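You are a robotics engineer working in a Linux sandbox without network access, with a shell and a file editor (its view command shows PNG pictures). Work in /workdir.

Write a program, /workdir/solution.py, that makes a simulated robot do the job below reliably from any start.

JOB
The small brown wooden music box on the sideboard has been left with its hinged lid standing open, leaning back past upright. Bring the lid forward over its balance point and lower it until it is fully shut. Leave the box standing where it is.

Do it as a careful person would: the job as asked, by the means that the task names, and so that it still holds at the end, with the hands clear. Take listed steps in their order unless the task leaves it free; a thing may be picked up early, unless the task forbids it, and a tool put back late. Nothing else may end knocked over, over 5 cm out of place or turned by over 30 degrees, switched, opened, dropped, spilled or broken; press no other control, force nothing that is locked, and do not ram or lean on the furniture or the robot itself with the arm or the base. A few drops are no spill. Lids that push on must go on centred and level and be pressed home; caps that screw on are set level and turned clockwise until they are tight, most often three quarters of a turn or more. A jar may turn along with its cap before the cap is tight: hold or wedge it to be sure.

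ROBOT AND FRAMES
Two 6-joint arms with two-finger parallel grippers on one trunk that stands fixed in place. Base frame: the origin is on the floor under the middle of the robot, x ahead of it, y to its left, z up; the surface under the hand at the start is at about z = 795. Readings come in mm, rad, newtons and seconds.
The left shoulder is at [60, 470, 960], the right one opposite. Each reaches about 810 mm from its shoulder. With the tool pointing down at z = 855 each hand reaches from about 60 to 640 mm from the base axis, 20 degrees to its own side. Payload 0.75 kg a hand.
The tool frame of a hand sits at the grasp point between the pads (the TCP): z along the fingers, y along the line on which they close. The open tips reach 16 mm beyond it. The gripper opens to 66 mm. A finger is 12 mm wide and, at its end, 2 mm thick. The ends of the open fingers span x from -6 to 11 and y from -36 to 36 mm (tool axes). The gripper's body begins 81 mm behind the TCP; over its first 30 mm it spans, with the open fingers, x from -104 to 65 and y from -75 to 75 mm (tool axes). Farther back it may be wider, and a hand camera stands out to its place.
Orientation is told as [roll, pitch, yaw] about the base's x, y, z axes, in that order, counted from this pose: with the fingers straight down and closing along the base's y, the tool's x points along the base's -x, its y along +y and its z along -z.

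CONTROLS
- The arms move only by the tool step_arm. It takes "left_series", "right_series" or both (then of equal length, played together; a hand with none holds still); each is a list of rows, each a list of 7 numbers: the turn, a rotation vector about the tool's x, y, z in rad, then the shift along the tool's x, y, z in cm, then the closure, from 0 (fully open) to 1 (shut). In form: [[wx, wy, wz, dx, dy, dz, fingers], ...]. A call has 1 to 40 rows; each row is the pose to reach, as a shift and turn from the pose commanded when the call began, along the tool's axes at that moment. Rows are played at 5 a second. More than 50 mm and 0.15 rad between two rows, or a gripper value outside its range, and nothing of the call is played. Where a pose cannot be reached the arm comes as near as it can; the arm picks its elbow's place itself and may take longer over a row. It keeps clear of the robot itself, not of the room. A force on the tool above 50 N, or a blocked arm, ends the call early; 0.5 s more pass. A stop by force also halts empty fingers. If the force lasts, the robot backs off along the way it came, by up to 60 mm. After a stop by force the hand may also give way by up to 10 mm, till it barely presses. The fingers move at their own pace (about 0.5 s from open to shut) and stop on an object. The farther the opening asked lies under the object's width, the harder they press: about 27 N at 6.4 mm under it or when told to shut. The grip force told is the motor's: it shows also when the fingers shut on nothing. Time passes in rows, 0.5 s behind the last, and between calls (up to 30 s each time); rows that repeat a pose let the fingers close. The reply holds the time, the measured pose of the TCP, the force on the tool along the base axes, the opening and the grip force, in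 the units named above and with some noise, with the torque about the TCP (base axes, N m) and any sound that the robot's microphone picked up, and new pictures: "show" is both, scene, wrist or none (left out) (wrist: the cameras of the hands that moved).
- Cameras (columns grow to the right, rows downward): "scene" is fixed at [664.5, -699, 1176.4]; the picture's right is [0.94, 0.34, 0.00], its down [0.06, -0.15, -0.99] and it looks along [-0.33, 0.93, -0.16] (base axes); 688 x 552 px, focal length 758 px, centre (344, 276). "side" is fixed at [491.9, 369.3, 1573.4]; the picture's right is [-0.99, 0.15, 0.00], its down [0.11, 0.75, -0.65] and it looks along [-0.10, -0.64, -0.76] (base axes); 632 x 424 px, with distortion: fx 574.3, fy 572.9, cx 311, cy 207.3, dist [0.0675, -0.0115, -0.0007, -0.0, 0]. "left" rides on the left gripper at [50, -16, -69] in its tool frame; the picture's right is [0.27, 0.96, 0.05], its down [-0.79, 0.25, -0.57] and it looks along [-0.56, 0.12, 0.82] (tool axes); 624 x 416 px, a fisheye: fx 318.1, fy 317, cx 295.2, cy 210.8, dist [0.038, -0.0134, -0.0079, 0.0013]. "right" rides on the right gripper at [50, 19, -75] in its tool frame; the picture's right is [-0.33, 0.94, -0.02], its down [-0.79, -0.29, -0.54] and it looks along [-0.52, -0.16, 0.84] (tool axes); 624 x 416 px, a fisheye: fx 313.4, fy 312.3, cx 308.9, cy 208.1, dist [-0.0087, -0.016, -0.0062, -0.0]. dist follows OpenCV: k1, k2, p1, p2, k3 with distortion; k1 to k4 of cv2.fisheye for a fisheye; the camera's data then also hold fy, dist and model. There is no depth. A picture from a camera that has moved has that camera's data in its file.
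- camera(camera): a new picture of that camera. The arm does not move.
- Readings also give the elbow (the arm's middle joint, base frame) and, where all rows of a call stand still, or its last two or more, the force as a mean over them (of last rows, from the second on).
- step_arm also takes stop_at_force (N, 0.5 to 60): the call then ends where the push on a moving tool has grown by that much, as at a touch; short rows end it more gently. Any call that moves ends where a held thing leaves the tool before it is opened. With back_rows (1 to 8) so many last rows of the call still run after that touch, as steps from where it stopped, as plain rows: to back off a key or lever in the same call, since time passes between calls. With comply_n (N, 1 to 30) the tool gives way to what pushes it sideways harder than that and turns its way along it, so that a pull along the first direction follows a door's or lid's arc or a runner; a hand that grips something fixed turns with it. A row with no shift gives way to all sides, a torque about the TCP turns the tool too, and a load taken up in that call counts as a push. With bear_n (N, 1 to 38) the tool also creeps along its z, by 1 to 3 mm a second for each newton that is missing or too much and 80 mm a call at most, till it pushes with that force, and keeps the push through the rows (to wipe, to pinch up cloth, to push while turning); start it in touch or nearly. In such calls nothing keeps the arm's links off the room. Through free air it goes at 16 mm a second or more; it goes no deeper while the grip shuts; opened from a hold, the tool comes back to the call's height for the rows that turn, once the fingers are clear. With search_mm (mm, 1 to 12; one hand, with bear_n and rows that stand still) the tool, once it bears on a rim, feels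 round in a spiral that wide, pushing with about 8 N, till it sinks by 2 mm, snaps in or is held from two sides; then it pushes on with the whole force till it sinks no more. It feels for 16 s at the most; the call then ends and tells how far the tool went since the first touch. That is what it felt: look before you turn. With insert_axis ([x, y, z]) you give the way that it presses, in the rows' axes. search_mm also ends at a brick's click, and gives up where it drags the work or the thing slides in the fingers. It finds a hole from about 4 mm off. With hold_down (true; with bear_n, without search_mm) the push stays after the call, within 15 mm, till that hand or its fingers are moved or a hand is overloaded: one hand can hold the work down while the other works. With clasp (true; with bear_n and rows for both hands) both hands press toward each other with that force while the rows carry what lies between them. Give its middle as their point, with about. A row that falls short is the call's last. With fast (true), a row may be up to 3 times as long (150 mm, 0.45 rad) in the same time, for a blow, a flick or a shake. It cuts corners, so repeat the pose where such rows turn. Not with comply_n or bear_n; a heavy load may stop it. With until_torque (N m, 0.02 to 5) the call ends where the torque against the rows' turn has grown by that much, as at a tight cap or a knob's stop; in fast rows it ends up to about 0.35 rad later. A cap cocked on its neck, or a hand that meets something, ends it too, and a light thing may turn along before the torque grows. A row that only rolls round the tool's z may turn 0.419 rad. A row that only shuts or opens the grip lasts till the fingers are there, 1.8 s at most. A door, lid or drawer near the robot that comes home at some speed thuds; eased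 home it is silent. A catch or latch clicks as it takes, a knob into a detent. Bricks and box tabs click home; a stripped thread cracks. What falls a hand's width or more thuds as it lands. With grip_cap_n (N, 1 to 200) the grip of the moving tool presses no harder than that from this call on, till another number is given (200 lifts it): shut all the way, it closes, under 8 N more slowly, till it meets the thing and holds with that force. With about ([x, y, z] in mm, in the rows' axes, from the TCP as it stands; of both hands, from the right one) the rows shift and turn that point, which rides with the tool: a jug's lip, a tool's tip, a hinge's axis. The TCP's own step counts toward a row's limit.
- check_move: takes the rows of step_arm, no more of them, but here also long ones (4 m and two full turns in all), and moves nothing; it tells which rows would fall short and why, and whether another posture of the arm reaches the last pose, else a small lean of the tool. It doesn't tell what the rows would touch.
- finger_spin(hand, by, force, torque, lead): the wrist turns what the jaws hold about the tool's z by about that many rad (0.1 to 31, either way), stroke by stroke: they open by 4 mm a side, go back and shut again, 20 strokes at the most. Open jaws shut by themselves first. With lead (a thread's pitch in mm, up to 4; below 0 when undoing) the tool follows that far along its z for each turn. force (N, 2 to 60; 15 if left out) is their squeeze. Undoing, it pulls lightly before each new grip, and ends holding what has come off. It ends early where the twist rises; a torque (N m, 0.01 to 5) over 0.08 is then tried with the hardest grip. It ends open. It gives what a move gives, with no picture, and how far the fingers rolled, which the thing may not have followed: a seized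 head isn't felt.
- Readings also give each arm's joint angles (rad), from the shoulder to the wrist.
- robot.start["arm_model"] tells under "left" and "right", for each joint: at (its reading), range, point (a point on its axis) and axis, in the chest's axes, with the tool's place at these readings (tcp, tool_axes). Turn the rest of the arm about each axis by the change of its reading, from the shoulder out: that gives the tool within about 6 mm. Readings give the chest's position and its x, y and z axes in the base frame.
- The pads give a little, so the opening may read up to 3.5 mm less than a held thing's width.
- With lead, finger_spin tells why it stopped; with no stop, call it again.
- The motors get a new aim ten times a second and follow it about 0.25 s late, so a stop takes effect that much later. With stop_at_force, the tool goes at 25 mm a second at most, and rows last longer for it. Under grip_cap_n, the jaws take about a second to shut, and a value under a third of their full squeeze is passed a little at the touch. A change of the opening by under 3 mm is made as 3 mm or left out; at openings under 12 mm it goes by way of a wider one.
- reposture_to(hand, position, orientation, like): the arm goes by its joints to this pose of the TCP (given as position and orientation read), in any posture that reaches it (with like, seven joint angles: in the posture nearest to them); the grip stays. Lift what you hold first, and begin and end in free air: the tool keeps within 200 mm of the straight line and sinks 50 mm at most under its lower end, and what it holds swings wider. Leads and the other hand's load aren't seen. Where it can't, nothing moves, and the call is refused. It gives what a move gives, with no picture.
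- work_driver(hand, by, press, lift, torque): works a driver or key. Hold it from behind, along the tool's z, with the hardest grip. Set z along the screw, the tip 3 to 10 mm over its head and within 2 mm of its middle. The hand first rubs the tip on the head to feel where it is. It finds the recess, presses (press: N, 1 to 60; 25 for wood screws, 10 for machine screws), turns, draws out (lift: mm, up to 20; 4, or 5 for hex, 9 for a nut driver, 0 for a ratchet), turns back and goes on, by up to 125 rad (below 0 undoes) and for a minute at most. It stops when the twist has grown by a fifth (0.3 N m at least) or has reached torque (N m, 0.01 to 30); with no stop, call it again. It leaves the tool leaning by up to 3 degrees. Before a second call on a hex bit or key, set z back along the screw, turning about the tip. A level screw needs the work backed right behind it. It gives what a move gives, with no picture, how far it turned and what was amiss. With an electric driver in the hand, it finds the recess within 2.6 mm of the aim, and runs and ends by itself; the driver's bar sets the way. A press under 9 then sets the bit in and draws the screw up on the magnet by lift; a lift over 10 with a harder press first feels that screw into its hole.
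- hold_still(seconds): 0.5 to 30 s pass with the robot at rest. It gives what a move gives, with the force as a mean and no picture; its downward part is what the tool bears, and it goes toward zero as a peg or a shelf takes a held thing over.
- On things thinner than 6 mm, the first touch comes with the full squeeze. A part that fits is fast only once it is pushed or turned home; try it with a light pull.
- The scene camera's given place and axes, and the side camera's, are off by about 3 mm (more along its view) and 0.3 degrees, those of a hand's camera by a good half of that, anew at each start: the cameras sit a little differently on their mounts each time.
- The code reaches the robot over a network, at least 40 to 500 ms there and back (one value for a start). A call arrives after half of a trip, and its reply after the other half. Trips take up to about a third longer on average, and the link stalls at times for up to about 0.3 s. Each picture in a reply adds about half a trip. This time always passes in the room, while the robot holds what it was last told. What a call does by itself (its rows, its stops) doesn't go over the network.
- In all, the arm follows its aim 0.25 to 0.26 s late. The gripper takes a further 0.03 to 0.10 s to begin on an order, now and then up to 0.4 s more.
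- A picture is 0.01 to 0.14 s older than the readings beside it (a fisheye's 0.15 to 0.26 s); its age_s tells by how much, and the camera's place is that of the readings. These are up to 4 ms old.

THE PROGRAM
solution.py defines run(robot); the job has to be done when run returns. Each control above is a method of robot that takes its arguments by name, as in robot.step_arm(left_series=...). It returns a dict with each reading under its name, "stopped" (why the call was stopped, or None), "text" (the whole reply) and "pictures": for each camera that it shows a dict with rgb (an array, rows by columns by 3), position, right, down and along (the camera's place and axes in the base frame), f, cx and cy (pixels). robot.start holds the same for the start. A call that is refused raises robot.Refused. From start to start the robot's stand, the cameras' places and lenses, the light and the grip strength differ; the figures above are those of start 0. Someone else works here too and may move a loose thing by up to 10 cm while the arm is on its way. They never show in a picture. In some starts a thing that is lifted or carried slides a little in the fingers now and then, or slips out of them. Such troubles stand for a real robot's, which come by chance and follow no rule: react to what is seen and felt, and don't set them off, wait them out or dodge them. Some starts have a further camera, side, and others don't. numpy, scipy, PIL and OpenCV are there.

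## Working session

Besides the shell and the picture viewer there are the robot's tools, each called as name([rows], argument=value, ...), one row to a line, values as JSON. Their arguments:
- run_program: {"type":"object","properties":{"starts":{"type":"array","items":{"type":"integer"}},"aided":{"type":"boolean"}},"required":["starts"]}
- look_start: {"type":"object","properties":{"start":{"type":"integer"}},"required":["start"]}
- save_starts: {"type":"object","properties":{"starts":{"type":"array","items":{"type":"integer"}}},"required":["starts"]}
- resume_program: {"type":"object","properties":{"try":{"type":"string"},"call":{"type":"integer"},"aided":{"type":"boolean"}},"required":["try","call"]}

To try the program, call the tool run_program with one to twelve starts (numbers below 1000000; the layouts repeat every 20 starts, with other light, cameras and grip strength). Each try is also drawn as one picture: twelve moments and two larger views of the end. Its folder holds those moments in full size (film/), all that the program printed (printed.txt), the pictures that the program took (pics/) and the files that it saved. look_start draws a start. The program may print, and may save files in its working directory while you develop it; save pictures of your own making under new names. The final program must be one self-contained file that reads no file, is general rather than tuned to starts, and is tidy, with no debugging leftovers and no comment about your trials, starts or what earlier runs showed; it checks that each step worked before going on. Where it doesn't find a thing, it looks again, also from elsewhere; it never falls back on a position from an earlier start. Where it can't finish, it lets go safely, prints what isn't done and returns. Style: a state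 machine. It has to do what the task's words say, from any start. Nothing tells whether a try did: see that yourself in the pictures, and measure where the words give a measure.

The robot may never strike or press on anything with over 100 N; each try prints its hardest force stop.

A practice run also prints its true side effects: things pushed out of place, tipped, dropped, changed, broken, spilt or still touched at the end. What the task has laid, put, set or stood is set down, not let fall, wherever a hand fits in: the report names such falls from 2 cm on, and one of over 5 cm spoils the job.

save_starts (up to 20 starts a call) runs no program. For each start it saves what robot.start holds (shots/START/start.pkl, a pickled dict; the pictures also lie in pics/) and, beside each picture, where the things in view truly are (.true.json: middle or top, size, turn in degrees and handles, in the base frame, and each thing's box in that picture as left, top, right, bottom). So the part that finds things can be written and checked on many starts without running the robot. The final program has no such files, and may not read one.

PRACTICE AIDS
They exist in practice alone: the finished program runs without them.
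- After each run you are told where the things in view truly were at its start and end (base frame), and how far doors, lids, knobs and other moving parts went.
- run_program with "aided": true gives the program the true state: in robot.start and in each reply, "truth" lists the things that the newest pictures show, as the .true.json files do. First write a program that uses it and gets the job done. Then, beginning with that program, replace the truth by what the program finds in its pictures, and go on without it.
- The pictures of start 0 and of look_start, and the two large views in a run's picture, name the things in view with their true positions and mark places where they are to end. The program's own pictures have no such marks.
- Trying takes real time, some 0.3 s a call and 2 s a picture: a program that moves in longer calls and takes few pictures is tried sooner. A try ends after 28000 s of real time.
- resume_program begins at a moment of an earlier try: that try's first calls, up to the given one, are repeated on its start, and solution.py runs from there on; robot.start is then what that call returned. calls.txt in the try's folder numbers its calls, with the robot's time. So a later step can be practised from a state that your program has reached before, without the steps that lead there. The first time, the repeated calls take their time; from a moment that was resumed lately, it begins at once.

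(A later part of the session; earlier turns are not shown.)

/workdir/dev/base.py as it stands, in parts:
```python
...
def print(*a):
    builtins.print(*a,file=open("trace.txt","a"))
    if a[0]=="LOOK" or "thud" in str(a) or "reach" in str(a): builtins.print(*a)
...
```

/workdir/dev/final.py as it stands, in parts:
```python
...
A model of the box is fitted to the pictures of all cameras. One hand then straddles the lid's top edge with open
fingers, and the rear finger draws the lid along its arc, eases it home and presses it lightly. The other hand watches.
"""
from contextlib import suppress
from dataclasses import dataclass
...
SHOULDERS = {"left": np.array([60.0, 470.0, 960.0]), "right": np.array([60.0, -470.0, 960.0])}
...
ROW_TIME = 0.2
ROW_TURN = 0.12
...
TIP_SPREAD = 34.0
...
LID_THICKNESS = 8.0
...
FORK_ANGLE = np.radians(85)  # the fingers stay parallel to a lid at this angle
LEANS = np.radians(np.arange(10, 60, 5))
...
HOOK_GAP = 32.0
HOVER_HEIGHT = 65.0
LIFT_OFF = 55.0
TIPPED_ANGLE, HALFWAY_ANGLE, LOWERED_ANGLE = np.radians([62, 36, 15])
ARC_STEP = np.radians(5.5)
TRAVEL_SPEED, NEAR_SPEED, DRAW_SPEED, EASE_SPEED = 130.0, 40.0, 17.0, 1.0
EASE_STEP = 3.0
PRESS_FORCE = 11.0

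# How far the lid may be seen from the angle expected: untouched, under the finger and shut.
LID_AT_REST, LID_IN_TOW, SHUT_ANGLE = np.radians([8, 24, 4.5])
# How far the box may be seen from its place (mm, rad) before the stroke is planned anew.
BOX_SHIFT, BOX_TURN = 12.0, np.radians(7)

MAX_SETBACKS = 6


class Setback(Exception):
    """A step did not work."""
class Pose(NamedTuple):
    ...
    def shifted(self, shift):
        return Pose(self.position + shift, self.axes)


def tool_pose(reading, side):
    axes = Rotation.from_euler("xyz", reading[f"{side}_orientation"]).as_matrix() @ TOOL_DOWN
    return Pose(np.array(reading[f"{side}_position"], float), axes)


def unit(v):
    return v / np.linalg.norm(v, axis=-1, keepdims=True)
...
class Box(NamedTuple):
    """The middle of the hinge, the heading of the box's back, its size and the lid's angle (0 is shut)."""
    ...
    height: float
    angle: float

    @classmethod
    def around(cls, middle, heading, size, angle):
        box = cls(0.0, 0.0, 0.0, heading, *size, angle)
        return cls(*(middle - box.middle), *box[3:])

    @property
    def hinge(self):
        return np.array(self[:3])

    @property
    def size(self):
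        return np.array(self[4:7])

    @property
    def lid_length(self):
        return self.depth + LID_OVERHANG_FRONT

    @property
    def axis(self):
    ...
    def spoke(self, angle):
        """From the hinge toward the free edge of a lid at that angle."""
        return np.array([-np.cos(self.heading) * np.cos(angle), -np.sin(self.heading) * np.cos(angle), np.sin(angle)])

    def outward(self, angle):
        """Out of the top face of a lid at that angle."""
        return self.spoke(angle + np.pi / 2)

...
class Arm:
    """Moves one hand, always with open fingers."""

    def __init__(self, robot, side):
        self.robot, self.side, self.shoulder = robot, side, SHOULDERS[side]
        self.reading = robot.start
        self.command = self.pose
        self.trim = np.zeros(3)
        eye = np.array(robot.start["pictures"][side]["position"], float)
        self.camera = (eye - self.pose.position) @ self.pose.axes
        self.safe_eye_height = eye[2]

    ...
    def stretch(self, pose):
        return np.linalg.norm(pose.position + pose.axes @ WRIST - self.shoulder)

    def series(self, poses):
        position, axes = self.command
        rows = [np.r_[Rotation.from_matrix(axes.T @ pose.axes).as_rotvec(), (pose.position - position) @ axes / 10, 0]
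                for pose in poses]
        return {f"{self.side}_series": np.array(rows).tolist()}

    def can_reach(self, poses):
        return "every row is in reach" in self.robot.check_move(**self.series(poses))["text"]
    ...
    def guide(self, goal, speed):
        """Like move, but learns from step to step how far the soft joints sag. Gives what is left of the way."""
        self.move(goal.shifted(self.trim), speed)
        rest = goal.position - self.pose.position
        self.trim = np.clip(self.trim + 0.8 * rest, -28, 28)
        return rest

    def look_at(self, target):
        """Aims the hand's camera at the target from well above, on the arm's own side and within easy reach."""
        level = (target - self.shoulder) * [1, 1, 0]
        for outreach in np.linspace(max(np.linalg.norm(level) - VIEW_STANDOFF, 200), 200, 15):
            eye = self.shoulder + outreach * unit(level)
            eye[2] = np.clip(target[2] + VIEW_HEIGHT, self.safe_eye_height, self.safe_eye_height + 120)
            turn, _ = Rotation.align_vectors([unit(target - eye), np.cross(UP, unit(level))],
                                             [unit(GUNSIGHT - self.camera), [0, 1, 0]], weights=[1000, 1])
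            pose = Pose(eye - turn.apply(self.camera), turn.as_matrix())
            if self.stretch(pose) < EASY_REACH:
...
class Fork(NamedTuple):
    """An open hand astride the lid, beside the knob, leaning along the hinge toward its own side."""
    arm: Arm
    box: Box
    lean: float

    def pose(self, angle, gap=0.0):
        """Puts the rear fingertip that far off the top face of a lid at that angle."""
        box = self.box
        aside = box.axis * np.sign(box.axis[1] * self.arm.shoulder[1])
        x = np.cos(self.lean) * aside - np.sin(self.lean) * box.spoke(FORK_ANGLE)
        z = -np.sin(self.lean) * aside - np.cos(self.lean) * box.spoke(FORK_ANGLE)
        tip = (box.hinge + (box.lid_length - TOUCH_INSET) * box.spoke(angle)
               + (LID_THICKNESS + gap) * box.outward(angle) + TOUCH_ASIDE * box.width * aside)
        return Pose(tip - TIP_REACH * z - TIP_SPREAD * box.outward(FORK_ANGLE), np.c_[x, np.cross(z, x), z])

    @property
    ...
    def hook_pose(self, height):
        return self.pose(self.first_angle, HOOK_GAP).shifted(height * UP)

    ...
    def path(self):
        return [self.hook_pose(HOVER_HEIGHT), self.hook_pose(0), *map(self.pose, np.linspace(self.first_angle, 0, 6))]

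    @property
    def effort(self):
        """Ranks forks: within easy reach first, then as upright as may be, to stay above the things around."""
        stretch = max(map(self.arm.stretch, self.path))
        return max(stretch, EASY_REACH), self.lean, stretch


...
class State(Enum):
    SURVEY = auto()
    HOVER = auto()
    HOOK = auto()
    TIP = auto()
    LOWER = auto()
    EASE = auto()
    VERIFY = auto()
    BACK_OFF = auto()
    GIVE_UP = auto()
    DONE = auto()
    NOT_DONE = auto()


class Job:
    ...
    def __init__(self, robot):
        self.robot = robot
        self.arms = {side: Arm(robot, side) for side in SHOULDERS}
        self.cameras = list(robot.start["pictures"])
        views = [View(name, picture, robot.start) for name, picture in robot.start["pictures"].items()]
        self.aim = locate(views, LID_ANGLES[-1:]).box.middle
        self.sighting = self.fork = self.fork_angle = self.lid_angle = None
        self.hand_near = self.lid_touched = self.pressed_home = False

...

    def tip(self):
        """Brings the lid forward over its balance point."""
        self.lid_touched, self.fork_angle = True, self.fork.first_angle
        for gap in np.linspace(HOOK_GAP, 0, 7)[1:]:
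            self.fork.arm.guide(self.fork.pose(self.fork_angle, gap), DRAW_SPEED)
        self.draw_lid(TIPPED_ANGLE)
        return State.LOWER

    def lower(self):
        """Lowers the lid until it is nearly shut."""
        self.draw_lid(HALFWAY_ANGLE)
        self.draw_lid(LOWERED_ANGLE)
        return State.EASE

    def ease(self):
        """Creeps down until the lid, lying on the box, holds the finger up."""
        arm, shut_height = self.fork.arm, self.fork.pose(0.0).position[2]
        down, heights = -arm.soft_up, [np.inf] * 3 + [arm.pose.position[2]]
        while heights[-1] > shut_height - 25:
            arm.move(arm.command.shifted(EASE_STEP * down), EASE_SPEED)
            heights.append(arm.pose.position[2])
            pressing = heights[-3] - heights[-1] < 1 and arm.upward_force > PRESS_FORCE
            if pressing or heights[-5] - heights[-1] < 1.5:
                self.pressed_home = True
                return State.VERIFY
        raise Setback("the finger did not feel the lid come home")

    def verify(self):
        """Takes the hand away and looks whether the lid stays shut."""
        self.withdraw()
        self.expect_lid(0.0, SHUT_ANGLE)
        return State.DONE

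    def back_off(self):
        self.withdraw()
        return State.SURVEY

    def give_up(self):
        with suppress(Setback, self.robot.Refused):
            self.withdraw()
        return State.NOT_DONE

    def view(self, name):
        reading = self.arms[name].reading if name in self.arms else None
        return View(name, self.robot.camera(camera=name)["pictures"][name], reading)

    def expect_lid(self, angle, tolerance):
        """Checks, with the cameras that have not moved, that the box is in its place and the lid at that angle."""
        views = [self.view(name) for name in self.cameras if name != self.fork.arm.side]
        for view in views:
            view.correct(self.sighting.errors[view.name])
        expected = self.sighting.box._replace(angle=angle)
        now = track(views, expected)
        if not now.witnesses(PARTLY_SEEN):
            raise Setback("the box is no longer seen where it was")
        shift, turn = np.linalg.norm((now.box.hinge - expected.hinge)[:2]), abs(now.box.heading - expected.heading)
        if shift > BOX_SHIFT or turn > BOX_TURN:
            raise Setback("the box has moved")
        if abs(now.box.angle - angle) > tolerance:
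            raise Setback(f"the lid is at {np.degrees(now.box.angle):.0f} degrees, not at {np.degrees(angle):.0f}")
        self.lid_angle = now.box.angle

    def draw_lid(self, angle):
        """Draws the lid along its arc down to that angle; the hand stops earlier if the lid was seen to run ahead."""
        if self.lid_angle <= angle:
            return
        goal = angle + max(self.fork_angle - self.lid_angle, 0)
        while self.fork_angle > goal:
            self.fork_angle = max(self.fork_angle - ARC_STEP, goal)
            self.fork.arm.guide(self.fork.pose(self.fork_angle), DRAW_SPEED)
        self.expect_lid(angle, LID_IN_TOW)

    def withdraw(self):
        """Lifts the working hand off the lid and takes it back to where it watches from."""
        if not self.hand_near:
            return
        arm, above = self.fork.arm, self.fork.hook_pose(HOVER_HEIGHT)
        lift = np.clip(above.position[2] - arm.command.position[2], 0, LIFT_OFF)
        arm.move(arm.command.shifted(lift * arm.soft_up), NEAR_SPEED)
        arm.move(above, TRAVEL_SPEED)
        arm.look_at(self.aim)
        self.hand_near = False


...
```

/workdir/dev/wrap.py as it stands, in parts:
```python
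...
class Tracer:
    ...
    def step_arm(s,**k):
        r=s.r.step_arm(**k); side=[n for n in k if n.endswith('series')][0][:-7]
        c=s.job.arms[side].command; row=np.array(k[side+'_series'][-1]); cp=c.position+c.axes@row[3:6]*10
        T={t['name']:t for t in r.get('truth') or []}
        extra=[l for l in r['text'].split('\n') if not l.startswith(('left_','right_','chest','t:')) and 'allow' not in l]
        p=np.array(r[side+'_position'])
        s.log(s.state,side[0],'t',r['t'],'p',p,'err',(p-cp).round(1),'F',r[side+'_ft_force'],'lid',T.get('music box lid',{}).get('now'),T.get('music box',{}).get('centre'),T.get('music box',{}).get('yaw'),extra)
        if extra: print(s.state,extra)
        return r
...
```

```bash
cd /workdir && cp dev/final.py solution.py; cut -c1-220 runs/015_start313/trace.txt; grep -h TRACK runs/011_start2*/trace.txt | head -70; cat dev/aided.py | head -120
```

```text
aim [473. -31. 870.]
survey l t 5.0 p [ 326.9  149.1 1144.9] err [ 1.7 -1.7 -9.9] F [-1.6, -0.3, -8.6] lid 100.0 [463.0, -29.0, 834.0] -94.0 []
survey r t 7.5 p [ 313.9 -202.8 1152.1] err [ 2.2  0.8 -4.1] F [9.8, 9.7, 9.8] lid 100.0 [463.0, -29.0, 834.0] -94.0 []
box [507.67 -31.55 871.87  -0.06 136.27  97.62  78.37   1.74] {'scene': np.float64(0.6629384228662293), 'right': np.float64(0.8522771179901073), 'left': np.float64(0.8598053248826928), 'side': np.float64(0.58187175637904
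check ['right_series'] every row is in reach
hover r t 14.7 p [ 519.7  -81.6 1016.8] err [-2.  -0.4  2.5] F [-20.5, -11.4, -7.2] lid 100.0 [463.0, -29.0, 834.0] -94.0 []
TRACK [ 0.2 -0.2 -0.8] [-0.1 99.6] {'scene': 0.66, 'left': 0.87, 'side': 0.58}
hook r t 17.4 p [ 519.9  -81.4 1017. ] err [-1.8 -0.2  2.7] F [-20.8, -12.4, -6.0] lid 100.0 [463.0, -29.0, 834.0] -94.0 []
hook r t 18.5 p [ 521.7  -80.6 1011.1] err [-1.4  0.5  7.2] F [3.2, 2.3, 6.9] lid 100.0 [463.0, -29.0, 834.0] -94.0 []
hook r t 19.8 p [521.1 -80.9 995.8] err [-1.9  0.7  4. ] F [4.6, 3.8, 5.9] lid 100.0 [463.0, -29.0, 834.0] -94.0 []
hook r t 20.9 p [522.4 -80.7 992.2] err [-1.1  1.1  6.7] F [2.1, 1.6, 6.8] lid 100.0 [463.0, -29.0, 834.0] -94.0 []
hook r t 21.9 p [521.3 -81.2 981.1] err [-1.6  1.   5.6] F [2.9, 2.5, 6.2] lid 100.0 [463.0, -29.0, 834.0] -94.0 []
hook r t 23.0 p [522.1 -81.  972.9] err [-1.1  1.3  5. ] F [2.3, 2.6, 5.8] lid 100.0 [463.0, -29.0, 834.0] -94.0 []
hook r t 24.1 p [522.  -81.3 965.8] err [-0.9  1.1  5.4] F [2.3, 1.7, 6.3] lid 100.0 [463.0, -29.0, 834.0] -94.0 []
hook r t 25.1 p [521.6 -81.4 957.8] err [-1.   1.   5.8] F [3.1, 1.4, 6.3] lid 100.0 [463.0, -29.0, 834.0] -94.0 []
hook r t 26.2 p [521.8 -81.4 949.3] err [-0.8  0.8  5.7] F [-2.3, -1.4, 4.5] lid 100.0 [463.0, -29.0, 834.0] -94.0 []
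TRACK [0.1 0.1 0.1] [ 0.  99.5] {'scene': 0.57, 'left': 0.82, 'side': 0.54}
tip r t 29.1 p [518.  -82.2 940.6] err [ 0.7 -0.5 -3.8] F [11.3, 5.6, 3.2] lid 100.0 [463.0, -29.0, 834.0] -94.0 []
tip r t 30.6 p [513.5 -80.7 936.7] err [  2.7  -0.3 -16.3] F [18.3, 11.8, -2.7] lid 100.0 [463.0, -29.0, 834.0] -94.0 []
tip r t 32.2 p [505.9 -79.9 947.3] err [  2.2   0.  -18.1] F [18.5, 10.9, -1.7] lid 100.0 [463.0, -29.0, 834.0] -94.0 []
tip r t 33.5 p [499.8 -79.7 953. ] err [  1.4   0.1 -17. ] F [18.9, 12.0, -1.8] lid 100.0 [463.0, -29.0, 834.0] -94.0 []
tip r t 34.6 p [497.5 -81.5 953.3] err [  3.6  -1.8 -17.5] F [22.9, 11.8, -0.9] lid 99.6 [463.0, -29.0, 834.0] -94.0 []
tip r t 35.9 p [491.7 -81.6 954.6] err [  4.7  -3.8 -17.5] F [22.5, 9.9, -1.0] lid 97.0 [462.0, -29.0, 834.0] -95.0 []
tip r t 37.3 p [483.4 -79.9 956.3] err [  4.7  -4.4 -17.4] F [22.0, 10.9, -0.6] lid 95.0 [458.0, -29.0, 834.0] -97.0 []
tip r t 38.6 p [476.7 -79.  957.6] err [  5.4  -4.9 -17.1] F [20.5, 11.0, 0.0] lid 94.1 [454.0, -29.0, 834.0] -99.0 []
tip r t 39.9 p [469.3 -77.5 958.2] err [  5.8  -4.4 -16.5] F [19.3, 9.6, -0.3] lid 92.8 [449.0, -28.0, 834.0] -100.0 []
tip r t 41.2 p [462.2 -77.1 958.1] err [  6.4  -4.1 -15.6] F [19.7, 11.0, 0.5] lid 92.1 [444.0, -27.0, 834.0] -102.0 []
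tip r t 42.5 p [454.5 -76.8 957.9] err [  6.3  -4.  -13.8] F [19.7, 11.2, -0.5] lid 91.4 [439.0, -26.0, 834.0] -104.0 []
tip r t 43.7 p [448.5 -76.4 956. ] err [  7.5  -3.9 -12.3] F [18.2, 9.4, 1.1] lid 90.8 [435.0, -26.0, 834.0] -106.0 []
tip r t 45.0 p [440.6 -75.9 953.1] err [  6.1  -3.6 -11.8] F [16.2, 9.2, 0.4] lid 90.1 [430.0, -24.0, 834.0] -108.0 []
TRACK [-36.   -7.5  -1.4] [-14.1  90.3] {'scene': 0.55, 'left': 0.85, 'side': 0.36}
give_up r t 48.6 p [436.6 -73.7 996.7] err [  1.7  -1.9 -17.6] F [1.9, -0.1, -8.2] lid 89.2 [427.0, -24.0, 834.0] -109.0 []
give_up r t 50.1 p [ 520.3  -79.6 1016.1] err [-1.4  1.6  1.8] F [-20.7, -10.9, -5.7] lid 89.2 [427.0, -24.0, 834.0] -109.0 []
give_up r t 53.2 p [ 317.8 -199.4 1153.7] err [ 5.   2.6 -4.8] F [9.8, 7.9, 6.6] lid 89.2 [427.0, -24.0, 834.0] -109.0 []
TRACK [-0.1 -0.1 -0.1] [ -0.  100.3] {'scene': 0.74, 'left': 0.89}
TRACK [ 0.  -0.  -0.1] [ -0.  100.3] {'scene': 0.73, 'left': 0.81}
TRACK [ 0.  -1.  -0.6] [-0.2 63.6] {'scene': 0.67, 'left': 0.72}
TRACK [-0.2  0.3  1.4] [-0.1 19.8] {'scene': 0.71, 'left': 0.62}
TRACK [0.  0.7 1.3] [-0.1 -0.3] {'scene': 0.68, 'left': 0.98}
TRACK [-0.   0.1 -0.1] [-0.  92.8] {'scene': 0.53, 'left': 0.94}
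TRACK [0.1 0.3 0.1] [-0.1 93. ] {'scene': 0.55, 'left': 0.84}
TRACK [1.  0.5 1.5] [ 0.5 55.9] {'scene': 0.51, 'left': 0.82}
TRACK [ 0.3 -0.5  1.6] [ 0.3 16.6] {'scene': 0.46, 'left': 0.83}
TRACK [-1.5 -5.6 -2.8] [0.1 0.3] {'scene': 0.44, 'left': 0.48}
TRACK [-0.5 -0.7  0.2] [  0.  100.4] {'scene': 0.57, 'right': 0.83}
TRACK [-0.3 -0.7  0.3] [ -0.  100.4] {'scene': 0.56, 'right': 0.74}
TRACK [-0.7 -0.1 -0.1] [ 0.3 54. ] {'scene': 0.5, 'right': 0.71}
TRACK [-0.3 -1.4  2. ] [ 0.1 14.8] {'scene': 0.44, 'right': 0.76}
TRACK [-0.6 -0.8  0.9] [0.2 0.4] {'scene': 0.48, 'right': 0.63}
TRACK [ 0.1  0.  -0.3] [-0.1 93.4] {'scene': 0.56, 'left': 0.74}
TRACK [ 0.  -0.1  0. ] [-0.  93.2] {'scene': 0.47, 'left': 0.69}
TRACK [-0.4  1.3  4.9] [ 0.1 49. ] {'scene': 0.33, 'left': 0.72}
TRACK [-0.9  1.6  6.9] [0.4 4.1] {'scene': 0.5, 'left': 0.41}
TRACK [-1.2  0.6  7.4] [ 0.3 -0.1] {'scene': 0.53, 'left': 0.39}
TRACK [-0.2 -0.3 -0. ] [ 0.  92.8] {'scene': 0.49, 'right': 0.84}
TRACK [ 0.  -0.5 -0.1] [-0.1 93. ] {'scene': 0.49, 'right': 0.76}
TRACK [-2.6 -3.7  1.2] [-0.2 61.7] {'scene': 0.39, 'right': 0.63}
TRACK [-0.2 -2.4  4.1] [-0.5 20.8] {'scene': 0.35, 'right': 0.75}
TRACK [-0.1 -2.2 -0. ] [-0.9  0.8] {'scene': 0.52, 'right': 0.44}
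TRACK [-0.  -0.1  0. ] [-0.1 98.9] {'scene': 0.74, 'left': 0.89}
TRACK [ 0.3 -0.1  0.1] [ 0.  98.7] {'scene': 0.75, 'left': 0.8}
TRACK [ 0.9 -1.9 -0.8] [-0.2 58.8] {'scene': 0.69, 'left': 0.8}
TRACK [ 0.3 -0.3  1.3] [-0.8 15.7] {'scene': 0.8, 'left': 0.69}
TRACK [-0.1  0.   1.5] [-0.9 -0.1] {'scene': 0.8, 'left': 0.88}
TRACK [ 0.1 -0.1 -0.1] [  0.1 100.1] {'scene': 0.57, 'left': 0.85}
TRACK [ 0.2 -0.2 -0.2] [  0.2 100.1] {'scene': 0.56, 'left': 0.76}
TRACK [ 0.1 -0.9  1. ] [ 0.2 62.6] {'scene': 0.48, 'left': 0.67}
TRACK [0.3 0.2 2.5] [ 0.2 20.9] {'scene': 0.48, 'left': 0.72}
TRACK [-0.2  0.4  0.2] [0.1 0.1] {'scene': 0.47, 'left': 0.51}
TRACK [-0.1 -0.1 -0.3] [-0.  92.4] {'scene': 0.84, 'left': 0.88}
TRACK [ 0.5 -0.5 -1.7] [ 0.2 93.4] {'scene': 0.73, 'left': 0.8}
TRACK [0.5 0.1 0.1] [ 0.  54.4] {'scene': 0.71, 'left': 0.8}
TRACK [-0.9  1.6  5.2] [-0.3 13.1] {'scene': 0.76, 'left': 0.8}
TRACK [-0.8  0.6  2.3] [-0.3  1.2] {'scene': 0.61, 'left': 0.57}
TRACK [-0.1  0.   0.2] [ -0.  100.8] {'scene': 0.6, 'left': 0.94}
TRACK [0.  0.1 0.3] [  0.  100.7] {'scene': 0.6, 'left': 0.88}
TRACK [0.2 0.8 0.5] [ 0.5 56.7] {'scene': 0.4, 'left': 0.86}
TRACK [-0.4  1.3  1.6] [-0.2 23.1] {'scene': 0.52, 'left': 0.94}
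TRACK [-0.2  1.1  1.1] [ 0.1 -0.5] {'scene': 0.43, 'left': 0.94}
TRACK [-0.8 -1.   1.1] [ 0.1 93.2] {'scene': 0.84, 'right': 0.89}
TRACK [-0.9 -1.1  1.5] [ 0.1 93.5] {'scene': 0.82, 'right': 0.85}
TRACK [-1.1 -1.1  2.9] [ 0.3 49.8] {'scene': 0.79, 'right': 0.85}
TRACK [-0.9 -0.9  2.8] [ 0.4 10.5] {'scene': 0.88, 'right': 0.8}
TRACK [-1.  -0.9  2.4] [0.4 0.3] {'scene': 0.88, 'right': 0.98}
TRACK [-0.1 -0.2  0.1] [  0. 100.] {'scene': 0.61, 'right': 0.92}
TRACK [-0.1 -0.1  0. ] [  0.1 100. ] {'scene': 0.57, 'right': 0.85}
TRACK [-0.4 -0.7  2. ] [-0.2 55.1] {'scene': 0.59, 'right': 0.76}
TRACK [-0.7 -1.4  1.8] [-0.  13.4] {'scene': 0.38, 'right': 0.76}
TRACK [-0.6 -1.7  1.5] [-0.3  0.2] {'scene': 0.52, 'right': 0.99}
TRACK [-0.4 -0.5  0.6] [-0.1 89.2] {'scene': 0.44, 'right': 0.82}
TRACK [-0.3 -0.6  0.4] [-0.1 89.2] {'scene': 0.44, 'right': 0.73}
TRACK [  0.1  -0.6 -10.7] [-1.3  0.4] {'scene': 0.59, 'right': 0.57}
TRACK [-0.9  0.5  0.4] [ 0.3 -0.2] {'scene': 0.58, 'right': 0.78}
TRACK [-2.8 -0.8 11.4] [ 0.5 28.3] {'scene': 0.53, 'right': 0.63}
TRACK [-0.5 -0.1  0.2] [ 0.2 25.6] {'scene': 0.5, 'right': 0.91}
TRACK [-0.5 -0.  -0. ] [ 0.2 25.5] {'scene': 0.5, 'right': 0.83}
TRACK [-0.2 -0.6  0.3] [-0.3 17.1] {'scene': 0.47, 'right': 0.78}
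TRACK [-1.   1.1  0.5] [0.9 1.1] {'scene': 0.36, 'right': 0.47}
SH={'left':np.array([60,470,960.]),'right':np.array([60,-470,960.])}
def run(robot):
    log=[];looks=[]
    T={t['name']:t for t in robot.start['truth']}
    lid=T['music box lid'];box=T['music box']
    piv=np.array(lid['pivot']);ax=unit(lid['axis']);u=np.cross(UP,ax)
    W,D,H=box['size']
    arms={s:Arm(robot,s,log) for s in SH}
    def look(tag):
        pics={};TT={}
        for c in robot.start['pictures']:
            r=robot.camera(camera=c);pics.update(r['pictures']);TT.update({t['name']:t for t in r['truth']})
        looks.append(dict(tag=tag,pictures=pics,truth=TT,reading={k:v for k,v in log[-1].items() if k not in('pictures','truth')},side=side))
        print('LOOK',tag,TT['music box lid']['now'],TT['music box']['centre'],TT['music box']['yaw'])
        return r
    def r(t): t=np.radians(t);return np.cos(t)*u+np.sin(t)*UP
    def n(t): return r(t+90)
    def tool(side,lean,t=90):
        sg=1 if side=='right' else -1
        e=np.radians(90-lean)
        z=np.cos(e)*sg*ax-np.sin(e)*r(t)
        y=n(t);x=np.cross(y,z)
        if x@(sg*ax)>0: x=-x;y=-y
        return np.c_[x,y,z]
    def tcp(side,R,t,off):
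        sg=1 if side=='right' else -1
        tip=piv+r(t)*(D-23)+n(t)*(8+off)-sg*ax*(W*.29)
        return tip-R[:,2]*16-R[:,1]*np.sign(R[:,1]@-u)*34
    th=lid['now']
    best=[]
    for side in SH:
        for lean in range(10,60,5):
            R=tool(side,lean,85);p=tcp(side,R,th,32)+UP*65
            d=np.linalg.norm(p-200*R[:,2]-SH[side])
            if d<570: break
        best.append((lean,d,side))
    print(best)
    lean,_,side=min(best)
    arm=arms[side]
    c=piv+u*D*.35
    view={}
    for s in SH:
        p0,R0_=arms[s].pose();eye=R0_.T@(robot.start['pictures'][s]['position']-p0)
        sight=unit(np.array([14,0,16])-eye)
        f=unit((c-SH[s])*[1,1,0]);y=np.cross(UP,f)
        R=Rot.align_vectors([unit(310*f-340*UP),y],[sight,[0,1,0]],weights=[np.inf,1])[0].as_matrix()
        view[s]=(c-310*f+340*UP-R@eye,R)
        arms[s].go(*view[s],hold=2)
    look('survey')
    bias=np.zeros(3)
    def servo(p,R,mm,tries=2,tol=4):
        nonlocal bias
        for k in range(tries):
            arm.go(p+bias,R,mm=mm,hold=1)
            e=p-arm.pose()[0]
            bias=np.clip(bias+e*.8,-20,20)
            print('   miss',(-e).round(1))
            if np.linalg.norm(e)<tol: break
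    R=tool(side,lean,85);p=tcp(side,R,th,32)
    servo(p+UP*65,R,25,1)
    look('hover')
    bias=np.zeros(3)
    servo(p,R,8)
    look('hook')
    for off in [26,20,14,8,3]: servo(tcp(side,R,th,off),R,3,1)
    for t in np.arange(th-4,14,-5.5): servo(tcp(side,R,t,0),R,3.5,1)
    d=unit(arm.pose()[0]-SH[side]);lift=unit(UP-d*d[2])
    zs=[arm.pose()[0][2]]
    for k in range(20):
        arm.go(arm.cp-lift*3,R,mm=.5,hold=2)
        zs.append(arm.pose()[0][2])
        if k and zs[-3]-zs[-1]<1.5 and zs[-1]-arm.cp[2]>14: break
    look('press')
    arm.go(arm.cp+lift*50,R,mm=10)
    arm.go(arm.cp+UP*70,R,mm=20)
    look('lifted')
    arm.go(*view[side],hold=2)
    look('end')
    pickle.dump(dict(start=robot.start,looks=looks,log=log),open('looks.pkl','wb'))
```

```bash
cd /workdir && python - <<'EOF'
import re
s=open('dev/final.py').read()
def rep(a,b):
    global s
    assert s.count(a)==1,(s.count(a),a)
    s=s.replace(a,b)

rep('''fingers, and the rear finger draws the lid along its arc, eases it home and presses it lightly. The other hand watches.
"""''','''fingers, and the rear finger draws the lid along its arc, eases it home and presses it lightly. The other hand watches.
If the box begins to slide before the hinge gives, the fingers pinch the lid and turn it about the hinge instead.
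"""''')
rep('''TIPPED_ANGLE, HALFWAY_ANGLE, LOWERED_ANGLE = np.radians([62, 36, 15])
ARC_STEP = np.radians(5.5)
''','''TIPPED_ANGLE, LOWERED_ANGLE = np.radians([45, 16])
GAP_STEP, ARC_STEP = 5.5, np.radians(5.5)
''')
rep('''PRESS_FORCE = 11.0
''','''PRESS_FORCE, PINCH_FORCE = 11.0, 20.0
''')
rep('''BOX_SHIFT, BOX_TURN = 12.0, np.radians(7)
''','''BOX_SHIFT, BOX_TURN = 12.0, np.radians(7)
# How far the box may slide along with the finger (mm) before the lid is pinched.
BOX_SLIDE = 3.5
''')
rep('''        return Pose(self.position + shift, self.axes)
''','''        return Pose(self.position + shift, self.axes)

    def steps_to(self, goal, length):
        """Poses along the straight way to the goal, about that far apart."""
        shift, turn = goal.position - self.position, Rotation.from_matrix(self.axes.T @ goal.axes).as_rotvec()
        count = max(1, round(np.linalg.norm(shift) / length), np.ceil(np.linalg.norm(turn) / ROW_TURN))
        return [Pose(self.position + share * shift, self.axes @ Rotation.from_rotvec(share * turn).as_matrix())
                for share in np.arange(1, count + 1) / count]
''')
rep('''    """Moves one hand, always with open fingers."""
''','''    """Moves one hand."""
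''')
rep('''        self.trim = np.zeros(3)
        eye =''','''        self.trim = np.zeros(3)
        self.closure = 0.0
        eye =''')
rep('''    @property
    def soft_up(self):''','''    @property
    def finger_gap(self):
        return self.reading[f"{self.side}_finger_gap"]

    @property
    def soft_up(self):''')
rep('''        rows = [np.r_[Rotation.from_matrix(axes.T @ pose.axes).as_rotvec(), (pose.position - position) @ axes / 10, 0]
                for pose in poses]
''','''        rows = [np.r_[Rotation.from_matrix(axes.T @ pose.axes).as_rotvec(), (pose.position - position) @ axes / 10,
                      self.closure] for pose in poses]
''')
rep('''        position, axes = self.command
        shift, turn = goal.position - position, Rotation.from_matrix(axes.T @ goal.axes).as_rotvec()
        count = max(1, round(np.linalg.norm(shift) / (speed * ROW_TIME)), np.ceil(np.linalg.norm(turn) / ROW_TURN))
        poses = [Pose(position + share * shift, axes @ Rotation.from_rotvec(share * turn).as_matrix())
                 for share in np.arange(1, count + 1) / count] + [goal]
''','''        poses = self.command.steps_to(goal, speed * ROW_TIME) + [goal]
''')
rep('''        return rest

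''','''        return rest

    def guide_stepwise(self, goal):
        for pose in self.command.shifted(-self.trim).steps_to(goal, GAP_STEP):
            self.guide(pose, DRAW_SPEED)

    def grip(self, closure):
        self.closure = closure
        self.reading = self.robot.step_arm(**self.series([self.command] * 3), grip_cap_n=PINCH_FORCE)

''')
rep('''    """An open hand astride the lid, beside the knob, leaning along the hinge toward its own side."""''',
    '''    """A hand astride the lid, beside the knob, leaning along the hinge toward its own side."""''')
rep('''    def pose(self, angle, gap=0.0):
        """Puts the rear fingertip that far off the top face of a lid at that angle."""''',
'''    def pose(self, angle, gap=0.0, tilt=FORK_ANGLE, spread=TIP_SPREAD):
        """Puts the rear fingertip that far off the top face of a lid at that angle."""''')
rep('np.sin(self.lean) * box.spoke(FORK_ANGLE)','np.sin(self.lean) * box.spoke(tilt)')
rep('np.cos(self.lean) * box.spoke(FORK_ANGLE)','np.cos(self.lean) * box.spoke(tilt)')
rep('''TIP_SPREAD * box.outward(FORK_ANGLE), np.c_[x, np.cross(z, x), z])
''','''spread * box.outward(tilt), np.c_[x, np.cross(z, x), z])

    def pinch_pose(self, angle):
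        return self.pose(angle, tilt=angle, spread=LID_THICKNESS / 2)
''')
rep('''        return [self.hook_pose(HOVER_HEIGHT), self.hook_pose(0), *map(self.pose, np.linspace(self.first_angle, 0, 6))]
''','''        return [self.hook_pose(HOVER_HEIGHT), self.hook_pose(0), *map(self.pose, np.linspace(self.first_angle, 0, 6))]
''')
rep('''    TIP = auto()
''','''    TIP = auto()
    PINCH = auto()
    TURN = auto()
    RELEASE = auto()
''')
rep('''        self.sighting = self.fork = self.fork_angle = self.lid_angle = None
''','''        self.sighting = self.seen = self.fork = self.fork_angle = self.fork_gap = None
''')
a=s.index('    def tip(self):'); b=s.index('    def ease(self):')
s=s[:a]+'''    def tip(self):
        """Brings the lid forward over its balance point, unless the box slides along."""
        self.lid_touched, self.fork_angle, self.fork_gap = True, self.fork.first_angle, HOOK_GAP
        while self.lid_angle > TIPPED_ANGLE:
            if (self.seen.hinge - self.fork.box.hinge) @ self.seen.spoke(0.0) > BOX_SLIDE:
                print("The box slides along, so the lid is taken between the fingers.")
                return State.PINCH
            self.draw_lid()
        return State.LOWER

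    def pinch(self):
        """Shuts the fingers on the lid, a little ahead of it so as not to bend it back."""
        arm, self.fork_angle = self.fork.arm, self.seen.angle - ARC_STEP
        arm.guide_stepwise(self.fork.pinch_pose(self.fork_angle))
        arm.grip(1.0)
        if not 0.25 < arm.finger_gap / LID_THICKNESS < 2:
            raise Setback("the fingers did not shut on the lid")
        return State.TURN

    def turn(self):
        """Turns the pinched lid about its hinge, and steers so that the box keeps its place."""
        fork = self.fork
        while self.lid_angle > TIPPED_ANGLE:
            self.fork_angle -= ARC_STEP
            fork.arm.guide(fork.pinch_pose(self.fork_angle), DRAW_SPEED)
            self.expect_lid(self.lid_angle, LID_IN_TOW, leeway=2)
            drift = np.subtract(self.seen, self.fork.box) * [1, 1, 0, 1, 0, 0, 0, 0]
            fork = fork._replace(box=Box(*(fork.box - 0.6 * drift)))
        return State.RELEASE

    def release(self):
        """Lets go of the lid and sets the open hand upright again."""
        self.fork_angle, self.fork_gap = self.seen.angle, HOOK_GAP / 2
        self.fork.arm.grip(0.0)
        self.fork.arm.guide_stepwise(self.fork.pose(self.fork_angle, self.fork_gap))
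        return State.LOWER

    def lower(self):
        """Lowers the lid until it is nearly shut."""
        while self.fork_gap > 0 or self.lid_angle > LOWERED_ANGLE:
            self.draw_lid()
        return State.EASE

'''+s[b:]
rep('''    def view(self, name):''','''    @property
    def lid_angle(self):
        """The lid's angle as last seen, or as the finger must have brought it if that is lower."""
        return min(self.seen.angle, self.fork_angle)

    def view(self, name):''')
rep('def expect_lid(self, angle, tolerance):','def expect_lid(self, angle, tolerance, leeway=1):')
rep('if shift > BOX_SHIFT or turn > BOX_TURN:','if shift > leeway * BOX_SHIFT or turn > leeway * BOX_TURN:')
rep('        self.lid_angle = now.box.angle\n','        self.seen = now.box\n')
a=s.index('    def draw_lid(self'); b=s.index('    def withdraw(self):')
s=s[:a]+'''    def draw_lid(self):
        """Takes the rear finger one step toward the lid or, once there, along its arc."""
        if self.fork_gap > 0:
            self.fork_gap = max(self.fork_gap - GAP_STEP, 0)
        else:
            self.fork_angle -= ARC_STEP
        self.fork.arm.guide(self.fork.pose(self.fork_angle, self.fork_gap), DRAW_SPEED)
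        self.expect_lid(self.lid_angle, LID_IN_TOW)

'''+s[b:]
rep('''        lift = np.clip(''','''        if arm.closure:
            self.release()
        lift = np.clip(''')
open('dev/final.py','w').write(s)
w=open('dev/wrap.py').read()
w=w.replace("'F',r[side+'_ft_force'],","'rot',np.degrees(Rotation.from_matrix(tool_pose(r,side).axes@(c.axes@Rotation.from_rotvec(row[:3]).as_matrix()).T).as_rotvec()).round(1),'g',r[side+'_finger_gap'],'F',r[side+'_ft_force'],")
open('dev/wrap.py','w').write(w)
EOF
cat > dev/treach.py <<'EOF'
import sys,glob,pickle,json
sys.path.insert(0,'dev')
from final import *
class R: pass
for d in sorted(glob.glob('shots/*'),key=lambda p:int(p.split('/')[-1])):
    r=R(); r.start=pickle.load(open(d+'/start.pkl','rb'))
    T={}
    for f in glob.glob(d+'/pics/*.true.json'):
        j=json.load(open(f)); j=j if isinstance(j,list) else j.get('things',j)
        T.update({t['name']:t for t in j})
    lid,box=T['music box lid'],T['music box']
    b=Box(*lid['pivot'],np.radians(box['yaw']+90),*box['size'],np.radians(lid['now']))
    arms=[Arm(r,s) for s in SHOULDERS]
    f=min((Fork(a,b,l) for a,l in product(arms,LEANS)),key=lambda f:f.effort)
    print(d,np.round(b[:3]),round(np.degrees(b.heading)),f.arm.side,round(np.degrees(f.lean)),round(f.effort[2]),[round(f.arm.stretch(f.pinch_pose(a))) for a in np.radians([95,80,60,40])])
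EOF
python dev/treach.py; (cat dev/final.py dev/wrap.py; echo "DROP=()"; echo "MAX_SETBACKS=1") > solution.py
```

```text
shots/0 [553. -61. 877.] -21 right 30 566 [561, 523, 475, 437]
shots/1 [527.  45. 800.] -20 right 35 567 [568, 539, 508, 490]
shots/2 [477. -39. 892.] -58 right 20 561 [525, 544, 572, 597]
shots/3 [546. -60. 894.] -55 right 25 570 [542, 549, 562, 576]
shots/4 [485. -39. 801.] -28 right 10 561 [558, 535, 515, 509]
shots/5 [500.  52. 792.] 38 left 10 558 [551, 540, 535, 541]
shots/6 [533. -31. 857.] -41 right 25 560 [545, 536, 531, 533]
shots/7 [486. -48. 785.] -17 right 10 557 [560, 524, 484, 462]
shots/8 [531.  81. 855.] 47 left 15 564 [547, 543, 543, 549]
shots/9 [517. -55. 869.] -25 right 20 565 [559, 528, 492, 466]
shots/10 [488.   8. 861.] -8 right 30 568 [566, 523, 467, 424]
shots/11 [531.  37. 890.] 32 left 30 555 [542, 521, 497, 481]
shots/12 [499.  -7. 810.] -4 right 25 566 [576, 527, 466, 421]
shots/13 [513. -32. 875.] -4 right 35 566 [565, 515, 447, 390]
shots/14 [542.  62. 867.] -19 right 50 565 [560, 531, 498, 473]
shots/15 [488. -21. 803.] 26 left 20 569 [565, 545, 526, 520]
shots/16 [530. 171. 901.] 48 left 10 557 [537, 524, 511, 504]
shots/17 [572. -45. 892.] -20 right 40 565 [561, 523, 473, 433]
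shots/18 [505. 162. 881.] 54 left 10 535 [509, 507, 510, 518]
shots/19 [487. -53. 781.] -33 right 10 546 [542, 525, 513, 516]
shots/120 [553. -61. 877.] -21 right 30 566 [561, 523, 475, 437]
shots/121 [527.  45. 800.] -20 right 35 567 [568, 539, 508, 490]
shots/122 [477. -39. 892.] -58 right 20 561 [525, 544, 572, 597]
shots/123 [546. -60. 894.] -55 right 25 570 [542, 549, 562, 576]
shots/124 [485. -39. 801.] -28 right 10 561 [558, 535, 515, 509]
shots/125 [500.  52. 792.] 38 left 10 558 [551, 540, 535, 541]
shots/126 [533. -31. 857.] -41 right 25 560 [545, 536, 531, 533]
shots/127 [486. -48. 785.] -17 right 10 557 [560, 524, 484, 462]
shots/128 [531.  81. 855.] 47 left 15 564 [547, 543, 543, 549]
shots/129 [517. -55. 869.] -25 right 20 565 [559, 528, 492, 466]
shots/130 [488.   8. 861.] -8 right 30 568 [566, 523, 467, 424]
shots/131 [531.  37. 890.] 32 left 30 555 [542, 521, 497, 481]
shots/132 [499.  -7. 810.] -4 right 25 566 [576, 527, 466, 421]
shots/133 [513. -32. 875.] -4 right 35 566 [565, 515, 447, 390]
shots/134 [542.  61. 867.] -19 right 50 564 [559, 531, 497, 472]
shots/135 [488. -21. 803.] 26 left 20 569 [565, 545, 526, 520]
shots/136 [530. 171. 901.] 48 left 10 557 [537, 524, 511, 504]
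shots/137 [572. -45. 892.] -20 right 40 565 [561, 523, 473, 433]
shots/138 [505. 162. 881.] 54 left 10 535 [509, 507, 510, 518]
shots/139 [487. -53. 781.] -33 right 10 546 [542, 525, 513, 516]
```

run_program(starts=[313], aided=true)

```text
start 313: the program ran to its end; ended at 96 s after 95 calls; force stops 0; side effects: none; picture: runs/016_start313/film.png
truly, at the start (base frame, mm): music box lid middle [527.0, -33.0, 928.0], turned to 100.0 degrees (shut 0.0, open 100.0); music box drum middle [482.0, -30.0, 845.0], turned to -0.0 degrees (shut 0.0, open 360.0); music box middle [463.0, -29.0, 834.0], turned -94.0 degrees; music box crank middle [475.0, -133.0, 821.0], turned to -0.0 degrees (shut 0.0, open 360.0); framed print middle [546.0, 357.0, 899.0], turned -100.0 degrees
truly, at the end (base frame, mm): music box lid middle [484.0, -32.0, 918.0], turned to 46.0 degrees (shut 0.0, open 100.0); music box crank middle [482.0, -135.0, 821.0], turned to -0.1 degrees (shut 0.0, open 360.0); music box drum middle [487.0, -32.0, 845.0], turned to -0.0 degrees (shut 0.0, open 360.0); framed print middle [546.0, 357.0, 899.0], turned -100.0 degrees; music box middle [469.0, -31.0, 834.0], turned -93.0 degrees
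truly, parts that move: music box lid turns from 0 (shut) to 100 (open) degrees: 100 at the start, 46 to 100 on the way, 46 at the end; music box drum turns from 0 (shut) to 360 (open) degrees: -0 at the start, -0 to -0 on the way, -0 at the end; music box crank turns from 0 (shut) to 360 (open) degrees: -0 at the start, -0.1 to -0 on the way, -0.1 at the end; east sideboard drawer slides from 0 (shut) to 297 (open) mm: 0 at the start, 0 to 0 on the way, 0 at the end
The box is at [473. -30. 872.], its lid at 100 degrees.
right lean 35.0 cams 4
The box slides along, so the lid is taken between the fingers.
turn ["right hand out of reach, approached as far as the arm can: row 4 (row 4: the arm can't take that pose from this posture; short by 6.0 mm and 0.035 rad)"]
TURN: the right arm stopped short: out of reach
Not done: the lid could not be seen to be shut.
```

```bash
cd /workdir && sed -n 18,200p runs/016_start313/trace.txt | cut -c1-200; python - <<'EOF'
import pickle,pprint
s=pickle.load(open('/workdir/shots/0/start.pkl','rb'))
pprint.pprint(s['arm_model']['right'],width=200)
EOF
```

```text
tip r t 28.8 p [518.4 -82.8 941.4] err [ 1.  -0.7 -3. ] rot [-0.1  0.7 -0.2] g 65.9 F [9.9, 5.0, 3.3] lid 100.0 [463.0, -29.0, 834.0] -94.0 []
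TRACK [ 0.1 -0.  -0. ] [ 0.  99.6] {'scene': 0.57, 'left': 0.83, 'side': 0.55}
tip r t 31.8 p [511.6 -81.2 935.1] err [  1.4  -0.8 -17.3] rot [-0.7  1.8 -0.1] g 65.9 F [20.3, 12.6, -2.1] lid 100.0 [463.0, -29.0, 834.0] -94.0 []
TRACK [ 0. -0.  0.] [ 0.1 99.6] {'scene': 0.58, 'left': 0.83, 'side': 0.55}
tip r t 35.0 p [505.4 -80.2 947.9] err [  1.3  -0.6 -18.3] rot [-0.7  1.7 -0.2] g 65.9 F [15.5, 8.7, -3.5] lid 100.0 [463.0, -29.0, 834.0] -94.0 []
TRACK [ 0.  -0.1 -0.3] [ 0.  99.7] {'scene': 0.58, 'left': 0.83, 'side': 0.55}
tip r t 37.8 p [500.  -79.4 953.1] err [  1.4  -0.  -17.3] rot [-0.7  1.7 -0.2] g 65.9 F [19.0, 11.3, -1.1] lid 100.0 [463.0, -29.0, 834.0] -94.0 []
TRACK [ 0.1 -0.2 -0.4] [-0.  99.7] {'scene': 0.59, 'left': 0.83, 'side': 0.54}
tip r t 40.8 p [496.3 -81.7 953.5] err [  3.2  -2.2 -17.8] rot [-0.9  1.9 -0.3] g 65.9 F [22.5, 12.5, -0.6] lid 99.4 [462.0, -30.0, 834.0] -95.0 []
TRACK [-1.3 -1.8 -0.5] [-1.1 99.2] {'scene': 0.57, 'left': 0.88, 'side': 0.54}
tip r t 43.6 p [492.2 -81.6 954.3] err [  4.9  -4.  -18.1] rot [-0.9  1.9 -0.7] g 65.9 F [21.8, 10.0, -0.3] lid 97.6 [462.0, -30.0, 834.0] -95.0 []
TRACK [-1.6 -2.5 -1.6] [-1.3 97.2] {'scene': 0.57, 'left': 0.89, 'side': 0.55}
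tip r t 46.6 p [483.5 -80.  956.6] err [  5.   -4.7 -17.8] rot [-1.   1.7 -0.6] g 65.9 F [21.0, 10.6, -1.0] lid 95.2 [458.0, -30.0, 834.0] -97.0 []
TRACK [-5.7 -4.  -2.1] [-3.2 95.1] {'scene': 0.55, 'left': 0.92, 'side': 0.53}
pinch r t 49.4 p [483.9 -77.1 966. ] err [-0.7 -1.6 -9.3] rot [-0.5  0.7 -0.1] g 65.9 F [-8.2, -6.0, -5.3] lid 94.8 [457.0, -30.0, 834.0] -97.0 []
pinch r t 51.1 p [491.9 -77.5 972. ] err [-3.3  0.5  2.6] rot [ 0.2 -0.1  0.2] g 65.9 F [-17.2, -9.6, -3.2] lid 94.8 [457.0, -30.0, 834.0] -97.0 []
pinch r t 52.8 p [502.6 -79.4 960.9] err [-1.7  0.9  1.5] rot [0.1 0.2 0.2] g 65.9 F [-18.7, -10.6, -2.6] lid 94.8 [457.0, -30.0, 834.0] -97.0 []
pinch r t 54.1 p [507.4 -80.6 960.7] err [-2.3  0.6  1.7] rot [ 0.2 -0.1  0.1] g 65.9 F [-18.7, -10.7, -2.4] lid 94.8 [457.0, -30.0, 834.0] -97.0 []
pinch r t 57.3 p [508.3 -80.7 960.8] err [-1.4  0.5  1.8] rot [ 0.3  0.5 -0.1] g 10.7 F [-14.1, -7.5, 0.4] lid 93.3 [457.0, -30.0, 834.0] -97.0 []
turn r t 58.6 p [504.1 -79.7 961.5] err [2.6 0.8 3. ] rot [ 1.  1. -1.] g 10.7 F [16.0, 9.5, 9.3] lid 90.3 [458.0, -30.0, 834.0] -97.0 []
TRACK [-5.5 -4.2 -2.5] [-2.8 90.7] {'scene': 0.59, 'left': 0.85, 'side': 0.42}
turn r t 61.4 p [498.2 -78.6 961.9] err [ 4.1 -0.4  5.4] rot [ 1.2  1.2 -1.5] g 11.1 F [14.1, 5.7, 9.8] lid 86.6 [458.0, -29.0, 834.0] -97.0 []
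TRACK [-5.5 -4.  -2.8] [-2.4 88.4] {'scene': 0.61, 'left': 0.83, 'side': 0.52}
turn r t 64.2 p [491.6 -74.9 961.7] err [3.3 0.3 9.1] rot [ 1.4  0.6 -1.3] g 11.1 F [11.2, 5.7, 11.8] lid 80.7 [459.0, -28.0, 834.0] -95.0 []
TRACK [-3.9 -0.8 -2.7] [-1.  82.7] {'scene': 0.6, 'left': 0.79, 'side': 0.56}
turn r t 67.0 p [484.4 -72.6 960.4] err [ 1.1  2.7 13.6] rot [ 1.9  0.4 -0.6] g 10.9 F [7.7, 5.2, 13.3] lid 74.4 [461.0, -27.0, 834.0] -94.0 []
TRACK [-2.2  1.1 -0.2] [-0.6 76.3] {'scene': 0.53, 'left': 0.86, 'side': 0.55}
turn r t 70.1 p [476.9 -71.5 956.6] err [-2.1  6.8 17.4] rot [ 2.1 -0.3  0.1] g 10.7 F [6.9, 5.3, 13.6] lid 66.7 [464.0, -27.0, 834.0] -93.0 []
TRACK [2.2 2.  0.5] [ 0.6 66.9] {'scene': 0.54, 'left': 0.84, 'side': 0.49}
turn r t 73.1 p [470.1 -73.2 951.4] err [-2.7  9.7 20. ] rot [ 2.  -1.4  0.8] g 10.5 F [5.8, 7.1, 13.2] lid 58.8 [468.0, -29.0, 834.0] -93.0 []
TRACK [ 6.3  0.  -0.3] [ 1.3 59.4] {'scene': 0.6, 'left': 0.86, 'side': 0.52}
turn r t 76.3 p [460.8 -74.2 945.6] err [-1.6 11.1 21.8] rot [ 1.5 -2.3  1.4] g 10.7 F [8.7, 5.7, 8.1] lid 50.9 [469.0, -31.0, 834.0] -93.0 []
TRACK [ 6.7 -2.4 -0.7] [ 1.2 51.4] {'scene': 0.54, 'left': 0.89, 'side': 0.51}
turn r t 79.3 p [455.3 -74.7 940.5] err [ 4.8 10.  24.1] rot [0.9 0.  1.5] g 10.9 F [6.9, 2.4, 6.3] lid 46.0 [469.0, -31.0, 834.0] -93.0 ["right hand out of reach, approached as far as the arm can: ro
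release r t 80.8 p [455.5 -81.8 927.1] err [  0.2  -7.1 -13.4] rot [-0.4  2.  -1.3] g 65.9 F [0.2, -1.7, 1.8] lid 46.0 [469.0, -31.0, 834.0] -93.0 []
release r t 82.0 p [450.6 -85.2 921.3] err [ -2.7  -8.5 -18.2] rot [-0.8  2.6 -1.1] g 65.9 F [-11.5, -8.6, 1.4] lid 46.0 [469.0, -31.0, 834.0] -93.0 []
release r t 84.9 p [451.2 -74.  945.3] err [ -0.8 -10.5 -24.8] rot [-1.4  2.8 -1.3] g 65.9 F [-9.7, -6.8, -2.9] lid 46.0 [469.0, -31.0, 834.0] -93.0 []
release r t 86.3 p [447.6 -70.  962.1] err [ -1.   -9.1 -18.5] rot [-1.   2.2 -0.7] g 65.9 F [-11.8, -10.1, -1.8] lid 46.0 [469.0, -31.0, 834.0] -93.0 []
release r t 87.4 p [445.7 -71.8 958.3] err [ -0.8  -8.8 -18.6] rot [-1.1  2.2 -0.9] g 65.9 F [-12.6, -9.7, -1.4] lid 46.0 [469.0, -31.0, 834.0] -93.0 []
release r t 88.5 p [443.5 -74.1 956.9] err [ -0.8  -8.7 -18.5] rot [-1.   2.2 -1. ] g 65.9 F [-12.9, -8.7, -1.9] lid 46.0 [469.0, -31.0, 834.0] -93.0 []
release r t 89.6 p [441.1 -76.4 955.8] err [ -1.1  -8.8 -18.5] rot [-1.   2.4 -1.1] g 65.9 F [-14.0, -9.1, -2.2] lid 46.0 [469.0, -31.0, 834.0] -93.0 []
release r t 91.4 p [443.  -75.3 980. ] err [  0.6  -7.9 -34.3] rot [-1.8  3.8 -1.3] g 65.9 F [-4.2, -2.2, -6.8] lid 46.0 [469.0, -31.0, 834.0] -93.0 []
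release r t 92.9 p [522.5 -91.1 992. ] err [  0.9  -9.7 -22.3] rot [-1.   2.7 -1.5] g 65.9 F [-19.9, -10.4, -5.6] lid 46.0 [469.0, -31.0, 834.0] -93.0 []
release r t 96.0 p [ 322.  -203.7 1140.3] err [  9.3  -1.6 -18.2] rot [-1.   2.9 -1.2] g 65.9 F [10.3, 8.9, 7.6] lid 46.0 [469.0, -31.0, 834.0] -93.0 []
{'at': [0.70319, 0.10908, 0.0, 1.42873, -0.00087, 1.61617, 0.7025],
 'axis': [[0.0, 0.0, 1.0], [-0.6466, 0.7628, 0.0], [0.0, 0.0, 0.0], [-0.6466, 0.7628, 0.0], [0.7624, 0.6462, 0.0331], [-0.6466, 0.7628, -0.0009], [-0.0087, -0.0086, -0.9999]],
 'point': [[60.0, -470.0, -48.0], [60.0, -470.0, 0.0], [60.0, -470.0, 0.0], [130.1, -410.6, 291.7], [282.5, -281.4, 298.4], [358.8, -216.7, 301.7], [357.9, -217.6, 196.9]],
 'range': [[-3.05433, 3.05433], [-1.81514, 1.22173], [0.0, 0.0], [0.03491, 3.10669], [-3.05433, 3.05433], [-1.8326, 2.19911], [-3.05433, 3.05433]],
 'slides': [False, False, False, False, False, False, False],
 'tcp': [357.1, -218.5, 101.9],
 'tool_axes': [[-1.0, 0.0002, 0.0079], [0.0001, 1.0, -0.0086], [-0.0079, -0.0086, -0.9999]]}
```

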